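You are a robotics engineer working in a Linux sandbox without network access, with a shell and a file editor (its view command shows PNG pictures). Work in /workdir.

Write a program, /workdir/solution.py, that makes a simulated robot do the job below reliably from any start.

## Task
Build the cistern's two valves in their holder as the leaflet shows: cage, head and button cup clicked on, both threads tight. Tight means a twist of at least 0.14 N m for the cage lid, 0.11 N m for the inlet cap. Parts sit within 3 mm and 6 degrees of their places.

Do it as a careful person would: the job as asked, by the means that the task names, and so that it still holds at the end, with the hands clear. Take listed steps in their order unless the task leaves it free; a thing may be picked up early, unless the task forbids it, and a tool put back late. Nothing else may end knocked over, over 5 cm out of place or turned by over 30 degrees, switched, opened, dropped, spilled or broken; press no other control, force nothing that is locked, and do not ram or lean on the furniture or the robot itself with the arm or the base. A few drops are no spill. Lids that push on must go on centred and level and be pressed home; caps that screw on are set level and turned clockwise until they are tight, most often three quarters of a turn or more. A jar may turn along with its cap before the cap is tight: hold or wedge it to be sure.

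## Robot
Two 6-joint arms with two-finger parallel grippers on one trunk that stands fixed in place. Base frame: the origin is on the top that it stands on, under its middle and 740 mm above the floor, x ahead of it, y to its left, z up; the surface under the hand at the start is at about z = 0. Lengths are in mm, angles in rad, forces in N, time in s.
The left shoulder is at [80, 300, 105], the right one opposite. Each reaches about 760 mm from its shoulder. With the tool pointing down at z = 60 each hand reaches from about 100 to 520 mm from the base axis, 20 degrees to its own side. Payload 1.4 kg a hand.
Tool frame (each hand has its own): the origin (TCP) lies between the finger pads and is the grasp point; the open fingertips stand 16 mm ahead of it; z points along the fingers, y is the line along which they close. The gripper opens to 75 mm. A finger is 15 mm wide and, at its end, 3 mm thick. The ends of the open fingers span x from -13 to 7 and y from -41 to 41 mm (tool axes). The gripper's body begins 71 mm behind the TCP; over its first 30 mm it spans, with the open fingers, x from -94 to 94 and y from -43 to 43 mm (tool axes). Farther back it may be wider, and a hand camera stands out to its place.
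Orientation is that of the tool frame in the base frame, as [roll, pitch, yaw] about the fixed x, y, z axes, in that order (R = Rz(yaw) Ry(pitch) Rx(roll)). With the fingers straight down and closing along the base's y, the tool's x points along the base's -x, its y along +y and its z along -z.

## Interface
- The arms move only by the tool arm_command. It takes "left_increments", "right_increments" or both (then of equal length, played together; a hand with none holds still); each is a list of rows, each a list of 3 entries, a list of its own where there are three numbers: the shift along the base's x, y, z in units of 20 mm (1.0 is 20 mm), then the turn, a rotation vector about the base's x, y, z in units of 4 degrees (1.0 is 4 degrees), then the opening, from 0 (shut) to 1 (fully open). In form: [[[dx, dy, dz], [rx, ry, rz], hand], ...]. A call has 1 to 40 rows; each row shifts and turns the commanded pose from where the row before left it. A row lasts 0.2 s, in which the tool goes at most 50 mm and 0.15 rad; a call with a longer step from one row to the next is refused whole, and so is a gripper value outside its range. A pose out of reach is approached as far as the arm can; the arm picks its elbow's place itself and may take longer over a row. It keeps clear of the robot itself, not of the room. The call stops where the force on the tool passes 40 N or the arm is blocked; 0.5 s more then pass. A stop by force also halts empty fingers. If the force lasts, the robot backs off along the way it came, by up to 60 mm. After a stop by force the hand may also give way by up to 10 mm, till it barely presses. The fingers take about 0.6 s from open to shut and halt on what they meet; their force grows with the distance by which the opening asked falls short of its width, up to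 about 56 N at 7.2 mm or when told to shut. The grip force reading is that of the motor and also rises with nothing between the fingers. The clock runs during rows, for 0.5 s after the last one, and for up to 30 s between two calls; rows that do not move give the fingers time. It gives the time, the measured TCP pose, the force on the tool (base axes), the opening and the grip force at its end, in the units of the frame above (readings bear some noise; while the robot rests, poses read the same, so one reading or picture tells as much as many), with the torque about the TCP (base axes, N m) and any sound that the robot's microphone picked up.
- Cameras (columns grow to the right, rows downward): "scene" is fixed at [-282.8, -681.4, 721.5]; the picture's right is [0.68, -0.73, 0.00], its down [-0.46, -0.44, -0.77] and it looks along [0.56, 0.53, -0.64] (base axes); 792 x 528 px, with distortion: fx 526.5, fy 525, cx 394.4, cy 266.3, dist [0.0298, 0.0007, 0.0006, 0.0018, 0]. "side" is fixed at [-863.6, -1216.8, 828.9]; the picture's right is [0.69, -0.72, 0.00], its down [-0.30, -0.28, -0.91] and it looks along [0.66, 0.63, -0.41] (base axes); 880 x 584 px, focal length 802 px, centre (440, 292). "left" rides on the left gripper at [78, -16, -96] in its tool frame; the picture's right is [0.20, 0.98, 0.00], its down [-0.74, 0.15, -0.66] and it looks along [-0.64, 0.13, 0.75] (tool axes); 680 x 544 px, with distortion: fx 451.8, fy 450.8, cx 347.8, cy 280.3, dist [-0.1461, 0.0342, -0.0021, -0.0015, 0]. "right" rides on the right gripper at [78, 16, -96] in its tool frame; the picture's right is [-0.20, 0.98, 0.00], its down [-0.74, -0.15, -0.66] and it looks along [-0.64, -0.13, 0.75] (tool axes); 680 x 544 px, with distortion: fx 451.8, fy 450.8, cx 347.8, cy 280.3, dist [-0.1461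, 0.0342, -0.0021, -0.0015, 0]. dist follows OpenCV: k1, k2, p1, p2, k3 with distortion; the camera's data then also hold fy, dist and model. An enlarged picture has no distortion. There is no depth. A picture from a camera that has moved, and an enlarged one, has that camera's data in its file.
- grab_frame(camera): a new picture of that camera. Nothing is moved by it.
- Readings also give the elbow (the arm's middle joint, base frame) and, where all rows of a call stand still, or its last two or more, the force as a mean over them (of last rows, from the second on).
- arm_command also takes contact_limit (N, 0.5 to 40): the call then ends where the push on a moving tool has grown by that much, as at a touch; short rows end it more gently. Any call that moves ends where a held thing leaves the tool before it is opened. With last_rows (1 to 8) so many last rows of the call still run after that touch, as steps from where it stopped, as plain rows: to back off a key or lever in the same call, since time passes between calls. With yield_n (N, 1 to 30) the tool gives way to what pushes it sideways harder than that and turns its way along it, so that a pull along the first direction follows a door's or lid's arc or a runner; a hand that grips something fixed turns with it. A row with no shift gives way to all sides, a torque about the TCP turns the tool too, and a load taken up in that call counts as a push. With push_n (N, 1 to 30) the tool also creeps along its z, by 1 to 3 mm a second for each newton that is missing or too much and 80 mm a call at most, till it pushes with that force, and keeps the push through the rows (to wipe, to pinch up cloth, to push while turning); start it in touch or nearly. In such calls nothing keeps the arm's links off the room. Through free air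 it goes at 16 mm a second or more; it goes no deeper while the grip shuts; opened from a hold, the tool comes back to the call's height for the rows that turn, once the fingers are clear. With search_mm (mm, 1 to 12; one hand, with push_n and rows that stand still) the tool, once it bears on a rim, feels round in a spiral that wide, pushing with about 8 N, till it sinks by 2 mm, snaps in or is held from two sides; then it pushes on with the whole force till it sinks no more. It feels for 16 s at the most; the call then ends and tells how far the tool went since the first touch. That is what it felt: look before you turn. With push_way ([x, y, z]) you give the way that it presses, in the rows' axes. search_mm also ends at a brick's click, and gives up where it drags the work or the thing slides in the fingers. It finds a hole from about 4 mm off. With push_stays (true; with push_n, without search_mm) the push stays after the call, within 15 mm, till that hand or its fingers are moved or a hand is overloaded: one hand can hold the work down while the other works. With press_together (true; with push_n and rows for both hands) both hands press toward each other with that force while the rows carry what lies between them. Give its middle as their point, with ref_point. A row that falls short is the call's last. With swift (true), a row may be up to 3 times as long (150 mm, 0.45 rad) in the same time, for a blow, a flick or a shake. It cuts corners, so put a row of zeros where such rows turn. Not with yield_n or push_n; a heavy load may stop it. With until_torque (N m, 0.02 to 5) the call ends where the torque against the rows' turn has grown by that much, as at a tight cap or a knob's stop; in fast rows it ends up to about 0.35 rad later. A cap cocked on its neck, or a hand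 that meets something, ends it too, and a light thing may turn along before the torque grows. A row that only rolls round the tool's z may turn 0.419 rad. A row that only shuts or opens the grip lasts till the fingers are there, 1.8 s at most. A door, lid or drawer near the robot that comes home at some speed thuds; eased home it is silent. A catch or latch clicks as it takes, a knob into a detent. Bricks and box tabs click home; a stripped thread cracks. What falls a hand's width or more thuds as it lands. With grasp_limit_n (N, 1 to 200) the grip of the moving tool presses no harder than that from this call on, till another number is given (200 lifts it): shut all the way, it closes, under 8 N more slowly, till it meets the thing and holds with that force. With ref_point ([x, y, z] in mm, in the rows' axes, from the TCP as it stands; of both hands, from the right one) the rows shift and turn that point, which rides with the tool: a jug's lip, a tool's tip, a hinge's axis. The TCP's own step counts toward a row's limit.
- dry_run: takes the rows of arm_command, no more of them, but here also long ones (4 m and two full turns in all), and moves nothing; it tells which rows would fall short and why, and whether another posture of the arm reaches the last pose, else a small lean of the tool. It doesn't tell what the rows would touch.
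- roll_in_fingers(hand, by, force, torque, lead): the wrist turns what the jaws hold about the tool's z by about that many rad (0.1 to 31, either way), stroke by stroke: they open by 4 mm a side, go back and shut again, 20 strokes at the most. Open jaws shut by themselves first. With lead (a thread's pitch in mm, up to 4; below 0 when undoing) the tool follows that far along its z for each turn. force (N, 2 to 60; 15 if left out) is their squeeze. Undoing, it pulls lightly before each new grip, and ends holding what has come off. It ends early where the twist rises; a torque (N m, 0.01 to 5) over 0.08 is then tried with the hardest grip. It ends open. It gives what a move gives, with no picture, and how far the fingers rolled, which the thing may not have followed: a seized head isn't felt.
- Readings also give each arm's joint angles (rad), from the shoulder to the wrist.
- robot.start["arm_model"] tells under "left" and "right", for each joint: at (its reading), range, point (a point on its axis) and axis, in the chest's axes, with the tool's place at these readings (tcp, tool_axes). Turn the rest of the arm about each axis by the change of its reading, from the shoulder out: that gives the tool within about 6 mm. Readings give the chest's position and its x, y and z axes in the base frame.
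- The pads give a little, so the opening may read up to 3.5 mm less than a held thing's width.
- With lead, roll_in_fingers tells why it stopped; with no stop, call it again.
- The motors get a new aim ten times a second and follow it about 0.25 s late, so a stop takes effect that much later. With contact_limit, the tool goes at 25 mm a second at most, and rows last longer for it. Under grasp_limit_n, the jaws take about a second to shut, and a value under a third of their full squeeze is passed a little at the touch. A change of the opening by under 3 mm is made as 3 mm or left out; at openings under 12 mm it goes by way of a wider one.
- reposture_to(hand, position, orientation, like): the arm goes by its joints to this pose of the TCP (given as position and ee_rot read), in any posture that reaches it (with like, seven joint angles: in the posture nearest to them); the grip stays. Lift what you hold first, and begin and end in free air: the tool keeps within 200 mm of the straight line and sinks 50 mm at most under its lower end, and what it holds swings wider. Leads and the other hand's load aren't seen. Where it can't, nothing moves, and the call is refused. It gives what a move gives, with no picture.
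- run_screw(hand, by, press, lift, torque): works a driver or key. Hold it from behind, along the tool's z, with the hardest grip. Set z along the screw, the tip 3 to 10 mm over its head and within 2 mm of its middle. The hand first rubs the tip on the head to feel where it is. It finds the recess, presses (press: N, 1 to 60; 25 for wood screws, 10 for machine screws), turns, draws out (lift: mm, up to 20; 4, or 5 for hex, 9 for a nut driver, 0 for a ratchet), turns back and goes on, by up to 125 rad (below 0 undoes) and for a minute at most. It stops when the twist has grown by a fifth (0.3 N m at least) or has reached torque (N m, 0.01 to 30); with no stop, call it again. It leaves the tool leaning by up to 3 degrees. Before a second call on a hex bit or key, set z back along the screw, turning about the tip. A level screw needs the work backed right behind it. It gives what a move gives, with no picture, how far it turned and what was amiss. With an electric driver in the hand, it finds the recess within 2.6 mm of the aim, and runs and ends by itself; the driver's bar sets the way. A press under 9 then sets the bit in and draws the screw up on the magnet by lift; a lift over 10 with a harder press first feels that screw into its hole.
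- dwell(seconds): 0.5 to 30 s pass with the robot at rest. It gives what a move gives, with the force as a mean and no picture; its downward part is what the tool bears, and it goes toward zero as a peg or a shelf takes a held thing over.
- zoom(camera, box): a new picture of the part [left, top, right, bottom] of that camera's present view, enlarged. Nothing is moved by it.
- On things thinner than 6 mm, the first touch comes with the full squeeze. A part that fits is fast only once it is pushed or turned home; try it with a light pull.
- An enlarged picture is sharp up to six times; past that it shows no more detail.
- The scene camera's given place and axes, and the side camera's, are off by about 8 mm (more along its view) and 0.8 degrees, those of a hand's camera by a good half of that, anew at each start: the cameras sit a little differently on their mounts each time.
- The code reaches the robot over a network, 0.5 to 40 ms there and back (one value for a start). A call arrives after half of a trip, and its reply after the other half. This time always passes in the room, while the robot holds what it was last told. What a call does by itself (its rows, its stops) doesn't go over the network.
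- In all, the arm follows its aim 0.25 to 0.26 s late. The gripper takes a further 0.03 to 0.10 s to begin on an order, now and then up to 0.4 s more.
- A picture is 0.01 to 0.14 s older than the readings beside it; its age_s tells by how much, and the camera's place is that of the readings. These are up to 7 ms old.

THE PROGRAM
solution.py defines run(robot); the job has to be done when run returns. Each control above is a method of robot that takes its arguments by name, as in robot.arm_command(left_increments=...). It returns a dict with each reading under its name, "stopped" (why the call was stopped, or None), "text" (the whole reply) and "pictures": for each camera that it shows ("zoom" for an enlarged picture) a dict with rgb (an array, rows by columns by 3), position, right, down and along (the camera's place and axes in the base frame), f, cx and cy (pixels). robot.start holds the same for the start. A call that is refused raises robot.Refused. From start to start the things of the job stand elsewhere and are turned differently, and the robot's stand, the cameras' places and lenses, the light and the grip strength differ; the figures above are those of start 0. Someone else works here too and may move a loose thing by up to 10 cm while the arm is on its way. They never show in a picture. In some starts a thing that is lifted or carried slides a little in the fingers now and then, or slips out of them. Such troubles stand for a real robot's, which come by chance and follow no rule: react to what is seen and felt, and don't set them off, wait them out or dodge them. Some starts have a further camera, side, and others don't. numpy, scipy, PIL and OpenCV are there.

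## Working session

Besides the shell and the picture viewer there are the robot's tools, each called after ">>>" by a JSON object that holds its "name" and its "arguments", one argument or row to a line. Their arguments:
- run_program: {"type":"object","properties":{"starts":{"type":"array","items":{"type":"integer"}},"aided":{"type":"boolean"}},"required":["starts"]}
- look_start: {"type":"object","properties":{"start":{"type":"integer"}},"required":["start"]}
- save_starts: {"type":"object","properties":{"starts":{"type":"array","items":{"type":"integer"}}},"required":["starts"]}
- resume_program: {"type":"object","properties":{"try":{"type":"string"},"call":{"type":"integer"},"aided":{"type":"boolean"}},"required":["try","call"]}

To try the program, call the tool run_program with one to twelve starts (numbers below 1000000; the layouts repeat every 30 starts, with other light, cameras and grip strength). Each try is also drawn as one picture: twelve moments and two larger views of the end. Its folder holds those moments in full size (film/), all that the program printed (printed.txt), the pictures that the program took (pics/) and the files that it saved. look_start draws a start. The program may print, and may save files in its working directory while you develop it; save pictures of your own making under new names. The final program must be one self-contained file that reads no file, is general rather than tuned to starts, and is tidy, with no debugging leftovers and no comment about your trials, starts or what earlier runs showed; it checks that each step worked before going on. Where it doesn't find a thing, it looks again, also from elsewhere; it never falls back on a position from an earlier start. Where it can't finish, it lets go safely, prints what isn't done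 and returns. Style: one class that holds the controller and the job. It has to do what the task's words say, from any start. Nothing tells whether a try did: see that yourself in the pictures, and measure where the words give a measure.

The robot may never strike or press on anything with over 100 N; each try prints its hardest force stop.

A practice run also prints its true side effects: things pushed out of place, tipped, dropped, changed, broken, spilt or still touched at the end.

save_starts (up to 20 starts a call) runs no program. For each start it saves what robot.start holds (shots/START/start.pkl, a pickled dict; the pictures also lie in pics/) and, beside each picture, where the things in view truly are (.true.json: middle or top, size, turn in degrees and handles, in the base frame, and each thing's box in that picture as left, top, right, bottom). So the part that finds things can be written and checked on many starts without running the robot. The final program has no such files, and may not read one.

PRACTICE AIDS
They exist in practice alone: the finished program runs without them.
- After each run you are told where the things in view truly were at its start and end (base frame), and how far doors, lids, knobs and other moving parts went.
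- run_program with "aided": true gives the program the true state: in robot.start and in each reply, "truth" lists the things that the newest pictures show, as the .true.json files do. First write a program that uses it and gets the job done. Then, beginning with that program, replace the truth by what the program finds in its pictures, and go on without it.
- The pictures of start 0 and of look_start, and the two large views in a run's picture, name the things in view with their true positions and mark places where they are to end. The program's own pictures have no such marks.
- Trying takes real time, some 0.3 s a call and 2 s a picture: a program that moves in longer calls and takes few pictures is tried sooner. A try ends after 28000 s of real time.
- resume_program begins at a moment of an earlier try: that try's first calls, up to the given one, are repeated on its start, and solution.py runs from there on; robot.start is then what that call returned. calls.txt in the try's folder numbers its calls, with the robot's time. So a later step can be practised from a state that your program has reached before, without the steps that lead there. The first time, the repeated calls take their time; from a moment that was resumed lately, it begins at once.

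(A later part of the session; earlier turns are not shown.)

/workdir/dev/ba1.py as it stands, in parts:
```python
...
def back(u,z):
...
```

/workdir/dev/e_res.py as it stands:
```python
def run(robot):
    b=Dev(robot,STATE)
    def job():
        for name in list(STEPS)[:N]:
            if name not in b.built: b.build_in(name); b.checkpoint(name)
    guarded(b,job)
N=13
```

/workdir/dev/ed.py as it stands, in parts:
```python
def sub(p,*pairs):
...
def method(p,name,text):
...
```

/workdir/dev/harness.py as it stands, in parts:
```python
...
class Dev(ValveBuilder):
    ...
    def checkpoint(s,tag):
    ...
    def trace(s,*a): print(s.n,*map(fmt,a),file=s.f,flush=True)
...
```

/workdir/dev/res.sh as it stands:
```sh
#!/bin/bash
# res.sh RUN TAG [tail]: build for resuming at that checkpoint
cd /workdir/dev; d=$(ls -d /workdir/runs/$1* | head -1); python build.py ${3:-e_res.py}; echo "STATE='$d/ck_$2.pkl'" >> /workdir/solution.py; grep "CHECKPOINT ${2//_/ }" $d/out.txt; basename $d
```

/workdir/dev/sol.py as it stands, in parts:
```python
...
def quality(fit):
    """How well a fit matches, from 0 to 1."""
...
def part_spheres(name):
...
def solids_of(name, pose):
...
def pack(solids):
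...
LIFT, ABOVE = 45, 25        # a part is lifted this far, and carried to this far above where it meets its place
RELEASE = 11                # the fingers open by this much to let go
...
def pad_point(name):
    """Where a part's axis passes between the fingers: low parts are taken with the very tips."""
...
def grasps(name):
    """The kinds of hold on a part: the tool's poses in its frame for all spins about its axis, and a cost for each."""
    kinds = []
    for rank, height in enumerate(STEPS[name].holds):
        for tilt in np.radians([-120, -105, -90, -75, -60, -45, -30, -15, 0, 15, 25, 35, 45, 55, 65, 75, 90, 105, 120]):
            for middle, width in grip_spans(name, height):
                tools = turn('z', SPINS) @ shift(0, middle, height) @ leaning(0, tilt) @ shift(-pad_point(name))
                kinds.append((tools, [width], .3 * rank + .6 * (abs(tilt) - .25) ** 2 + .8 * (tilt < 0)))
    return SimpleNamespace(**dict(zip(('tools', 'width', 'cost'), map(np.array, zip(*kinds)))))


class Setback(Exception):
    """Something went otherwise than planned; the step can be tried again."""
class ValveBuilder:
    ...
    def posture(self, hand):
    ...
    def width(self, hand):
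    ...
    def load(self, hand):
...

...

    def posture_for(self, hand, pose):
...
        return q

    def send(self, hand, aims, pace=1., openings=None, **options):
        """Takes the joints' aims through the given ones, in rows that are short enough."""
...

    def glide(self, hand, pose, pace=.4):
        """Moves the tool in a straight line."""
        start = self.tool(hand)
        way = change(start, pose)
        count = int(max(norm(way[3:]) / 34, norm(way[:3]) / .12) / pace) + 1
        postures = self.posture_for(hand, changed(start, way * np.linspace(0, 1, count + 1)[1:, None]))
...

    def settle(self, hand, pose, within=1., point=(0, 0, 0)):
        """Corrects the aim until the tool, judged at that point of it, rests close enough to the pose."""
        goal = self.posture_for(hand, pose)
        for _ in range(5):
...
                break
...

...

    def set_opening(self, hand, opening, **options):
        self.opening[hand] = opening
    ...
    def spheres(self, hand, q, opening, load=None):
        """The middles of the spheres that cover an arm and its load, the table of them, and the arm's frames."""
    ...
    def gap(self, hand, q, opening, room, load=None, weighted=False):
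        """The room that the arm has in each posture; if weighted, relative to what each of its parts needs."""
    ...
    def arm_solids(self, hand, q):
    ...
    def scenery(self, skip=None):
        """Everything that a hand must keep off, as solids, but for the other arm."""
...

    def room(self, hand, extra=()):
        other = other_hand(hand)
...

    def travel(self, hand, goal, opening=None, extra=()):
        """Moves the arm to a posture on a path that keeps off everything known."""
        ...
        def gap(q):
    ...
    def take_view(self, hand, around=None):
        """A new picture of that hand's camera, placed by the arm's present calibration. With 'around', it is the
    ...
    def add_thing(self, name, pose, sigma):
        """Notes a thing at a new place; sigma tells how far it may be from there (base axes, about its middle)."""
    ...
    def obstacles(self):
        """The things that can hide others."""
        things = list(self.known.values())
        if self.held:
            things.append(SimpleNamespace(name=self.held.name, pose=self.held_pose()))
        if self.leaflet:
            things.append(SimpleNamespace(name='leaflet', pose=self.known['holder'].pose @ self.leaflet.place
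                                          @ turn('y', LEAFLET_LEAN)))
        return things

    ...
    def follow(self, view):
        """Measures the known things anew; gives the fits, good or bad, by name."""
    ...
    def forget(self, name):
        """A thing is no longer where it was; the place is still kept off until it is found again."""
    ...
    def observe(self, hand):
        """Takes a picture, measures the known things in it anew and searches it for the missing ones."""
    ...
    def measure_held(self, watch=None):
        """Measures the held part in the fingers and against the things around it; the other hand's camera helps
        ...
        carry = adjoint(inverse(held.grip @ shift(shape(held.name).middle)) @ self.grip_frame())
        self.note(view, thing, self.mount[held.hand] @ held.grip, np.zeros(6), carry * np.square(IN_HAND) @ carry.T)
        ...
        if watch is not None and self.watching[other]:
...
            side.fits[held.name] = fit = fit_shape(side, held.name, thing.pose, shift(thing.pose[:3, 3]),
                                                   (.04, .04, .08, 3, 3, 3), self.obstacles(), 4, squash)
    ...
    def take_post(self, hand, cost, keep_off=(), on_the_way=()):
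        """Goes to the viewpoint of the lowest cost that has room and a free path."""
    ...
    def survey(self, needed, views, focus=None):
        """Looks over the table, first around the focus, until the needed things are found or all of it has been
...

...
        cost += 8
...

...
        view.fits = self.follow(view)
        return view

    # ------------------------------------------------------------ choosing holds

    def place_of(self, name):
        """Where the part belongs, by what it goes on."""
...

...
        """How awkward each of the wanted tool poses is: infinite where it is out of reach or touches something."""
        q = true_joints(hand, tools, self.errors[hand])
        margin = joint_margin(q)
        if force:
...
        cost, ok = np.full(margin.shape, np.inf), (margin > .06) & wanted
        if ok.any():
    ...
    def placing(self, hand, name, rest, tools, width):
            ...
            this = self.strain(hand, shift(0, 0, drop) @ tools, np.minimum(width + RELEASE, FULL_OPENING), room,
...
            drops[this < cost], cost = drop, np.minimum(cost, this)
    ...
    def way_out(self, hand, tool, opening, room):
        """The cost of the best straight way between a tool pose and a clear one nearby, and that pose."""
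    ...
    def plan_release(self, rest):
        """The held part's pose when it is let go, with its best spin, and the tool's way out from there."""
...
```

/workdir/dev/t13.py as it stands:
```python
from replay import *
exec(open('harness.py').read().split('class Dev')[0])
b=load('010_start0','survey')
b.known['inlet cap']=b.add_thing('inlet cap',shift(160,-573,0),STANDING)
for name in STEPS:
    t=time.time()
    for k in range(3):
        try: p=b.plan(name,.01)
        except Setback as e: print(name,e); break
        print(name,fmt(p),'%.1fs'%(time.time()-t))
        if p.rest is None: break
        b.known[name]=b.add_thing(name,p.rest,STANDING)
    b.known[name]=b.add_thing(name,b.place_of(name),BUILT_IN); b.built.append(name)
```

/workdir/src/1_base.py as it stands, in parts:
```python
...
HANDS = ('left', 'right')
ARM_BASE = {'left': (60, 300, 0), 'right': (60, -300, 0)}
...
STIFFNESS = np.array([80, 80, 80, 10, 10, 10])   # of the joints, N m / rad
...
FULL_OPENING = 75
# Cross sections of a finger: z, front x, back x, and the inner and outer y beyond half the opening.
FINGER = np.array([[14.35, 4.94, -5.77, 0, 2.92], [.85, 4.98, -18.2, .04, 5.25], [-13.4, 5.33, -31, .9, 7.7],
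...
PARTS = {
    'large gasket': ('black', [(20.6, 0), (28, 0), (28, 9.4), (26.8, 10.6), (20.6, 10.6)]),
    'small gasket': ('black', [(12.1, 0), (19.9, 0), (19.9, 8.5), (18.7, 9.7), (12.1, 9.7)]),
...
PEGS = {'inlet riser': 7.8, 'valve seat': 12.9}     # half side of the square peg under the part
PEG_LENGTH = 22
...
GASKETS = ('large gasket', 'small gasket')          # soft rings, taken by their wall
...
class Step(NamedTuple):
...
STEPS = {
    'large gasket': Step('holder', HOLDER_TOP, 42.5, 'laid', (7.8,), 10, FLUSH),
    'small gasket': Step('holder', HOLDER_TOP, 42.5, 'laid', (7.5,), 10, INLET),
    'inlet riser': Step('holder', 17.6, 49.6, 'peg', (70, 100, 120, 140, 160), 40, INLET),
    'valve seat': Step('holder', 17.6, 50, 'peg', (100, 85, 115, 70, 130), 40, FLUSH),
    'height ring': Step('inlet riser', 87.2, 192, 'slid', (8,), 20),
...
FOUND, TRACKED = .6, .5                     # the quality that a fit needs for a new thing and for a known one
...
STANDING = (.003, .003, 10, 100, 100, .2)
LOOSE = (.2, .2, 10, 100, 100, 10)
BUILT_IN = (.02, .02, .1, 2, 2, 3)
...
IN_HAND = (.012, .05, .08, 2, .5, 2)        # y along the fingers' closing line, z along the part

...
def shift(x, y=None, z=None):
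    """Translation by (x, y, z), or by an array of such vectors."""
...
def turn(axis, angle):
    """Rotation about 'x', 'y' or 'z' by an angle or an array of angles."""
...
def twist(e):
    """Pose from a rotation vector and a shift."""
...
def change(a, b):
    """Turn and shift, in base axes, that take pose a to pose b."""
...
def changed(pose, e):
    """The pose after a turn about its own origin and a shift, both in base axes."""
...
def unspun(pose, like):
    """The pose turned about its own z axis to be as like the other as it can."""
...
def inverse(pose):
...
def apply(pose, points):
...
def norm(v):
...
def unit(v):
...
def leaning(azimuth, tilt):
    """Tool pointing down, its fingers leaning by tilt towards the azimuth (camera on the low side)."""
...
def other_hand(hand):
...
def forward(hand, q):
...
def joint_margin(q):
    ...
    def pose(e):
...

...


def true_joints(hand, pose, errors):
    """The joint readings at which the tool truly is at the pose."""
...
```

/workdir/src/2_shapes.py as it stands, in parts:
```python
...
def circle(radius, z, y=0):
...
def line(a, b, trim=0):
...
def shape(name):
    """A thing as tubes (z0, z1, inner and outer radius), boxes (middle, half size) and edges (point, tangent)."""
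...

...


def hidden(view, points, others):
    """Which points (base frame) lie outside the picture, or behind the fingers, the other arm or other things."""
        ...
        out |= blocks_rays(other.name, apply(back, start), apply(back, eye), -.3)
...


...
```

```bash
cd /workdir
cd dev; python - <<'E'
from ed import *
sub('1',"FULL_OPENING = 75\n","FRICTION = np.array([.002, .003, .0035, .003, .003, .0035])     # how far a moving joint trails its aim\nFULL_OPENING = 75\n",
"[(20.6, 0), (28, 0), (28, 9), (26.8, 10.2), (20.6, 10.2)]","[(20.6, 0), (28, 0), (28, 9.4), (26.8, 10.6), (20.6, 10.6)]")
method('1','joint_twists','''
def bend(hand, q, force, point):
    """How far the joints' aims must pass q for that point of the tool to press with the force."""
    moves = np.diff(apply(forward(hand, q[..., None, None, :] + np.multiply.outer(np.eye(6), (0, 1e-4)).swapaxes(1, 2)), point), axis=-2)
    return moves[..., 0, :] @ force / (1e-4 * 1000 * STIFFNESS)
''')
method('1','bend','''
def bend(hand, q, force, point=(0, 0, 0)):
    """How far the joints' aims must pass q for that point of the tool to press with the force."""
    nudged = forward(hand, q[..., None, :] + 1e-3 * np.eye(6))
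    return (apply(nudged, point) - apply(forward(hand, q), point)[..., None, :]) @ force / STIFFNESS
''')
sub('2',"""    way, balls = unit(points - eye), view.arm[:, :3] - eye
    along = way @ balls.T
    return out | ((along > 0) & (along < norm(points - eye)[:, None])
                  & ((balls ** 2).sum(1) - along ** 2 < (view.arm[:, 3] + 1.5) ** 2)).any(1)
""","""    return out | behind_spheres(eye, points, view.arm)
""","def hidden(view, points, others):",'''def behind_spheres(eyes, points, spheres):
    """For each eye and point: is one of the spheres (middle, radius) between them?"""
    sight, middles = points - eyes[..., None, :], spheres[:, :3] - eyes[..., None, :]
    along = unit(sight) @ np.swapaxes(middles, -1, -2)
    return ((along > 0) & (along < norm(sight)[..., None])
            & (norm(middles)[..., None, :] ** 2 - along ** 2 < (spheres[:, 3] + 1.5) ** 2)).any(-1)


def hidden(view, points, others):''')
sub('3',".6 * (abs(tilt) - .55) ** 2",".6 * (abs(tilt) - .25) ** 2")
method('4','glide','''
    def glide(self, hand, pose, pace=.4):
        """Moves the tool in a straight line."""
        start = self.tool(hand)
        way = change(start, pose)
        count = int(max(norm(way[3:]) / 34, norm(way[:3]) / .12) / pace) + 1
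        postures = self.posture_for(hand, changed(start, way * np.linspace(0, 1, count + 1)[1:, None]))
        self.send(hand, postures + self.lead[hand] + FRICTION * np.tanh((postures - self.posture(hand)) / .004))
''')
method('4','posture_for','''
    def posture_for(self, hand, pose):
        q = true_joints(hand, changed(pose, -self.play[hand]), self.errors[hand])
        if joint_margin(q).min() < .01:
            raise Setback('the place is out of reach')
        return q
''')
method('4','settle','''
    def settle(self, hand, pose, within=1., point=(0, 0, 0)):
        """Corrects the aim until the tool, judged at that point of it, rests close enough to the pose."""
        goal = self.posture_for(hand, pose)
        for _ in range(5):
            off, short = change(self.tool(hand) @ shift(point), pose @ shift(point)), goal - self.posture(hand)
            if norm(off[3:] * (1, 1, .7)) < within and norm(off[:3]) < .015:
                break
            self.lead[hand] = np.clip(self.lead[hand] + .45 * short, -.035, .035)
            self.send(hand, [goal + self.lead[hand] + FRICTION * np.tanh(short / .004)])

    def press(self, hand, poses, force, point, pace=.3):
        """Takes the tool through the poses, its soft joints bent so that the point of it presses down."""
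        q = self.posture_for(hand, poses)
        self.send(hand, q + self.lead[hand] + bend(hand, q, (0, 0, -force), point), pace)
''')
method('4','room','''
    def room(self, hand, extra=()):
        other = other_hand(hand)
        carried = solids_of(self.held.name, self.held_pose()) if self.load(other) else []
        return pack(self.scenery() + self.arm_solids(other, self.posture(other)) + carried + list(extra))
''')
sub('4',"    def posture_for(self",'''    def held_pose(self):
        return self.tool(self.held.hand) @ self.held.grip

    def posture_for(self''')
sub('5',"pose=self.tool(self.held.hand) @ self.held.grip))","pose=self.held_pose()))")
method('5','stand_by','''
    def make_way(self, hand, tools, spot, radius=25):
        """Has the other hand wait clear of this one at those tool poses, where it sees a circle around the spot past
        this hand at the first of them, and from another side than this hand's camera."""
        idle, postures = other_hand(hand), true_joints(hand, np.array(tools), self.errors[hand])
        keep_off = [s for q in postures for s in self.arm_solids(hand, q)]
        pool = self.viewpoints[idle]
        cameras = np.r_[pool.cameras, [self.tool(idle) @ inverse(self.mount[idle])]]
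        x, y, z = apply(inverse(cameras), spot).T
        sight, far = unit(cameras[:, :3, 3] - spot), norm(cameras[:, :3, 3] - spot)
        cost = 20 * (np.maximum(abs(x / z) - .45, 0) + np.maximum(abs(y / z + .3) - .15, 0)) + 100 * (z < 0)
        cost += 8 * (sight[:, 2] - .45) ** 2 + np.maximum(abs(far - 320) - 70, 0) / 80
        cost += 1.5 * (sight @ unit(apply(tools[0] @ inverse(self.mount[hand]), (0, 0, 0)) - spot)) ** 2
        cost += np.maximum(norm(cameras[:, :2, 3] - ARM_BASE[idle][:2]) - 250, 0) / 200
        cost[:-1] += np.maximum(240 - pool.low, 0) / 100
        some = np.r_[np.argsort(cost[:-1])[:600], -1]
        middles, table, _ = self.spheres(hand, postures[0], self.width(hand))
        stacks = [np.c_[apply(self.known[name].pose, part_spheres(name)[:, :3]), part_spheres(name)[:, 3]]
                  for name in self.built if norm(self.known[name].pose[:2, 3] - spot[:2]) > 60]
        shade = behind_spheres(cameras[some, :3, 3], spot + circle(radius, 0)[::int(radius / 2) + 1, :3],
                               np.vstack([np.c_[middles, table[:, 3]], *stacks]))
        cost += 8
        cost[some] += 8 * (shade.mean(1) - 1)
        clear = self.gap(idle, self.posture(idle)[None], [self.width(idle)], pack(keep_off))[0] > 20
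        if not (self.watching[idle] and clear and cost[-1] < np.sort(cost)[10] + 1):
            self.take_post(idle, cost[:-1], keep_off)
            self.send(idle, [self.aim[idle]] * 2)
            self.watching[idle] = self.observe(idle).shot

    def watch(self, hand, spot):
        """Measures the known things in an enlarged picture that a watching hand takes of a spot."""
        view = self.take_view(hand, spot)
        view.fits = self.follow(view)
        return view
''')
sub('5',"""            side = self.take_view(other, watch)
            side.fits = self.follow(side)
""","""            side = self.watch(other, watch)
""")
sub('6',"def strain(self, hand, tools, opening, room, wanted=True):","def strain(self, hand, tools, opening, room, wanted=True, force=0):",
"        margin = joint_margin(q)\n","        margin = joint_margin(q)\n        if force:\n            margin = np.minimum(margin, joint_margin(q + bend(hand, q, (0, 0, -force))) + .05)\n",
"np.isfinite(above) & (cost > extra + .5)) + extra","np.isfinite(above) & (cost > extra + .5), 25 * (joint == 'click')) + extra")
E
cat > ../src/7_act.py <<'E'

    # ------------------------------------------------------------ handling

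    def pick(self, name, plan):
        hand, thing = plan.hand, self.known[name]
        planned, step = thing.pose, STEPS[name]
        place = self.place_of(name) @ shift(0, 0, step.entry - step.seat) if plan.rest is None else plan.rest
        outward = np.arctan2(*(place[:2, 3] - ARM_BASE[hand][:2])[::-1])
        later = shift(place[:3, 3] + (0, 0, 30)) @ leaning(outward, .7)
        self.make_way(hand, [later, plan.standoff, planned @ plan.hold], place[:3, 3])
        self.travel(hand, true_joints(hand, plan.standoff, self.errors[hand]), plan.opening)
        for within in (2.5, 1.):
            fit = self.observe(hand).fits.get(name)
            if self.known.get(name) is not thing or norm(change(planned, thing.pose)[3:]) > 12:
                raise Setback('it is no longer where it was')
            if within > 2 and fit and quality(fit) < TRACKED:
                self.forget(name)
                raise Setback('it does not look as expected')
            self.glide(hand, unspun(thing.pose, planned) @ plan.hold)
            self.settle(hand, unspun(thing.pose, planned) @ plan.hold, within)
        self.set_opening(hand, 0, grasp_limit_n=step.force)
        self.trace('gripped', self.width(hand), self.reading[hand + '_grip_force'])
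        if not -5 < self.width(hand) - plan.width < 3:
            self.let_go(hand, plan.opening)
            self.forget(name)
            raise Setback('the fingers missed it')
        grip = inverse(self.tool(hand)) @ self.known.pop(name).pose
        middle = apply(grip, (0, 0, apply(inverse(grip), pad_point(name))[2]))
        centred = middle * (1, 0, 1) + inverse(plan.hold)[:3, 3] * (0, 1, 0)
        level = twist([*np.cross(grip[:3, 2], unit(grip[:3, 2] * (1, 0, 1))), 0, 0, 0])
        self.held = SimpleNamespace(name=name, hand=hand, width=plan.width,
                                    grip=shift(centred) @ level @ shift(-middle) @ grip)
        self.glide(hand, shift(0, 0, LIFT) @ self.tool(hand))
        self.measure_held()

    def let_go(self, hand, opening):
        """Opens the fingers and draws the hand back."""
        self.set_opening(hand, opening)
        self.held = None
        self.glide(hand, self.way_out(hand, self.tool(hand), opening, self.room(hand))[1])

    def height_on(self, place):
        """How high the held part is above a place."""
        return (inverse(place) @ self.held_pose())[2, 3]

    def carry_to(self, pose, within=None, pace=.4):
        """Moves the held part in a straight line, and settles it there if a tolerance is given."""
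        hand, tool = self.held.hand, pose @ inverse(self.held.grip)
        self.glide(hand, tool, pace)
        if within:
            self.settle(hand, tool, within, self.held.grip[:3, 3])

    def bear_on(self, place, force, moves=np.eye(4)[None], pace=.3):
        """Presses the held part down on its place, as high as it now stands, while it makes those moves."""
        poses = place @ shift(0, 0, self.height_on(place)) @ moves
        self.press(self.held.hand, poses @ inverse(self.held.grip), force, self.held.grip[:3, 3], pace)

    def put_down(self, rest):
        name, hand = self.held.name, self.held.hand
        place, drop = self.plan_release(rest)
        self.travel(hand, true_joints(hand, shift(0, 0, 10 + ABOVE) @ place @ inverse(self.held.grip), self.errors[hand]))
        self.measure_held()
        self.carry_to(shift(0, 0, 6 + drop) @ place, 1.5)
        self.carry_to(shift(0, 0, drop - 2) @ place, pace=.15)
        self.known[name] = self.add_thing(name, place, STANDING if place[2, 2] > .99 else LOOSE)
        self.let_go(hand, min(self.held.width + RELEASE + 6, FULL_OPENING))
        self.observe(hand)

    def loosen_stack(self, name):
        """The parts under this one have some play and may have moved; they are measured afresh."""
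        for below in self.built:
            thing = self.known[below]
            if norm(thing.pose[:2, 3] - self.place_of(name)[:2, 3]) < 60:
                self.known[below] = self.add_thing(below, thing.pose, SETTLED)

    def line_up(self, spin, height):
        """Brings the held part over its place until the pictures show it there; gives the place."""
        name = self.held.name
        for _ in range(3):
            self.carry_to(self.place_of(name) @ spin @ shift(0, 0, height), .9)
            part = self.measure_held(apply(self.place_of(name), (0, 0, height + 5))).pose
            off = change(np.eye(4), inverse(self.place_of(name) @ spin) @ part)
            if norm(off[3:5]) < 1.1 and norm(off[:3]) < .025:
                break
        return self.place_of(name) @ spin

    def feel(self, place, radius):
        """Rubs the held part lightly once round on what it bears on, so that it finds its way in."""
        angles = np.linspace(0, 2 * np.pi, 9) + radius
        rock = turn('z', .012 * radius * np.sin(2 * angles) * (self.held.name in PEGS))
        self.bear_on(place, 2.5, np.r_[shift(radius * np.cos(angles), radius * np.sin(angles), 0) @ rock, [np.eye(4)]], 1)
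        self.trace('  feel', radius, self.height_on(place))

    def lower(self, place, rim, goal, near):
        """Lowers the held part past the rim of its place to the goal, or until it stops near that."""
        radius = 2
        while (height := self.height_on(place)) > goal + .7:
            stride = 5 if abs(height - rim) < 6 else 15
            self.carry_to(place @ shift(0, 0, max(height - stride, goal - 2)), pace=.15)
            self.trace('  lower', self.height_on(place))
            if self.height_on(place) > height - 1.5:
                if self.height_on(place) < goal + near:
                    break
                if radius > 7:
                    return False
                self.feel(place, radius)
                radius += 1
        return True

    def click_on(self, place):
        """Presses ever harder until the part clicks."""
        for force in range(6, 35, 4):
            self.bear_on(place, force)
            self.trace('  press', force, self.height_on(place), np.array(self.reading[self.held.hand + '_ft_force']))
            if 'click' in self.reading['text']:
                break
        self.bear_on(place, 2)

    def insert(self):
        name, hand, step = self.held.name, self.held.hand, STEPS[self.held.name]
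        rise = step.entry - step.seat
        rim = PEG_LENGTH if step.joint == 'peg' else rise
        place, drop = self.plan_release(None)
        spin = inverse(self.place_of(name)) @ place
        tools = [shift(0, 0, z) @ place @ inverse(self.held.grip) for z in (rim + 3, drop, rise + ABOVE)]
        self.make_way(hand, tools, apply(place, (0, 0, rim + 3)), shape(name).radius)
        self.travel(hand, true_joints(hand, tools[-1], self.errors[hand]))
        for _ in range(3):
            self.loosen_stack(name)
            self.measure_held(apply(place, (0, 0, rise + 10)))
            place = self.line_up(spin, rise + 4)
            if rim < rise:
                place = self.line_up(spin, rim + 4)
            if self.lower(place, rim, drop, {'click': 7, 'thread': 14}.get(step.joint, 3.5)):
                break
            self.carry_to(place @ shift(0, 0, rise + 8))
        else:
            raise Setback('it does not go on')
        if name in GASKETS:
            for radius in (2, 3, 4):
                self.feel(place, radius)
        elif step.joint == 'peg':
            self.bear_on(place, 10)
            self.bear_on(place, 2)
        elif step.joint == 'click':
            self.click_on(place)
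        elif step.joint == 'thread':
            self.screw_on(place)
        if not drop:
            self.bear_on(place, 0)
        self.trace('down', self.height_on(place), drop)
        self.loosen_stack(name)
        self.known[name] = self.add_thing(name, self.place_of(name) @ spin, BUILT_IN)
        self.built.append(name)
        self.let_go(hand, min(self.held.width + RELEASE, FULL_OPENING))
        self.check(name, hand)

    def screw_on(self, place):
        self.checkpoint('thread ' + self.held.name)
        raise Setback('threads')

    def check(self, name, hand):
        thing = self.known[name]
        self.observe(hand)
        self.watch(other_hand(hand), apply(thing.pose, shape(name).middle))
        self.trace('check', thing.hits, thing.quality, change(np.eye(4), unspun(inverse(self.place_of(name)) @ thing.pose, np.eye(4))))

    # ------------------------------------------------------------ the job

    def leave_start(self):
        for hand in HANDS:
            self.observe(hand)
            x, y, z = self.tool(hand)[:3, 3]
            self.glide(hand, shift(x - 10, y, z + 35) @ leaning(0, .15), 1)
            self.glide(hand, shift(x - 40, y, z + 125) @ leaning(0, .6), 1)

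    def build_in(self, name):
        for attempt in range(8):
            try:
                if name not in self.known:
                    self.survey([name], 30)
                plan = self.plan(name, .01 + attempt * .3)
                self.trace('plan', name, plan)
                self.pick(name, plan)
                if plan.rest is None:
                    return self.insert()
                self.put_down(plan.rest)
            except Setback as setback:
                self.trace('SETBACK', name, setback)
                if self.held:
                    raise
        raise Setback(name)
E
python - <<'E'
from ed import *
sub('1',"BUILT_IN = (.02, .02, .1, 2, 2, 3)\n","BUILT_IN = (.02, .02, .1, 2, 2, 3)\nSETTLED = (.008, .008, .03, .8, .8, .5)\n")
E
sed -i 's/^N=.*/N=13/' e_res.py; ./res.sh 011 survey; export OMP_NUM_THREADS=1; python t13.py | head -20
```

```text
20 t34 c6 CHECKPOINT survey
011_start0
large gasket cost 0.4 left h11 t35 open 31 rest None 0.3s
small gasket cost 1.5 right h10 t25 open 32 rest None 0.3s
inlet riser cost 7.1 right h73 t-90 open 51 rest (array([ 218., -208.]), array([-0.7,  0.7, -0.1])) 0.9s
inlet riser cost 4.6 right h66 t75 open 40 rest None 1.1s
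valve seat cost 1.0 right h108 t35 open 34 rest None 0.3s
height ring cost 2.2 right h8 t45 open 58 rest None 0.1s
flush seal cost 1.7 right h11 t45 open 43 rest None 0.1s
lift tube cost 0.5 right h39 t45 open 46 rest None 0.2s
inlet float cost 0.8 right h22 t45 open 75 rest None 0.2s
flush float cost 0.5 left h14 t45 open 67 rest None 0.1s
inlet head cost 3.7 right h21 t25 open 66 rest None 0.2s
valve cage cost 0.5 left h69 t55 open 75 rest None 0.1s
inlet diaphragm cost 1.2 right h21 t45 open 36 rest None 0.1s
inlet cap cost 2.1 right h8 t45 open 69 rest None 0.1s
cage lid cost 1.4 right h8 t45 open 75 rest None 0.2s
button cup cost 0.5 right h19 t45 open 73 rest None 0.1s
full flush ring cost 0.7 right h19 t45 open 66 rest None 0.1s
half flush stud cost 1.0 right h28 t45 open 41 rest None 0.1s
```

```bash
cd /workdir; ls src dev runs; wc -l src/*.py
```

```text
dev:
__pycache__
arm1.py
arm2.py
ba.py
ba0.pkl
ba1.py
ba2.pkl
ba2.py
ba2cams.pkl
build.py
cr.py
e_job.py
e_res.py
e_survey.py
ed.py
exp.py
fing.pkl
fing.py
fr.py
harness.py
kin.py
lg.py
mont.py
mv.py
obs.pkl
prof.pkl
refine.py
refine2.py
replay.py
res.sh
sol.py
t1.py
t10.py
t11.py
t12.py
t13.py
t14.py
t2.py
t3.py
t4.py
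t5.py
t6.py
t7.py
t8.py
t9.py
vis0.py

runs:
003_start1
004_start1
005_start1
006_start1
007_start1
008_start0
008_start2
008_start20
008_start21
008_start5
008_start6
009_start20
010_start0
011_start0
012_start0
013_start0
014_start0
015_start0

src:
1_base.py
2_shapes.py
3_more.py
4_core.py
5_see.py
6_plan.py
7_act.py
  281 src/1_base.py
  367 src/2_shapes.py
  189 src/3_more.py
  168 src/4_core.py
  434 src/5_see.py
  130 src/6_plan.py
  192 src/7_act.py
 1761 total
```

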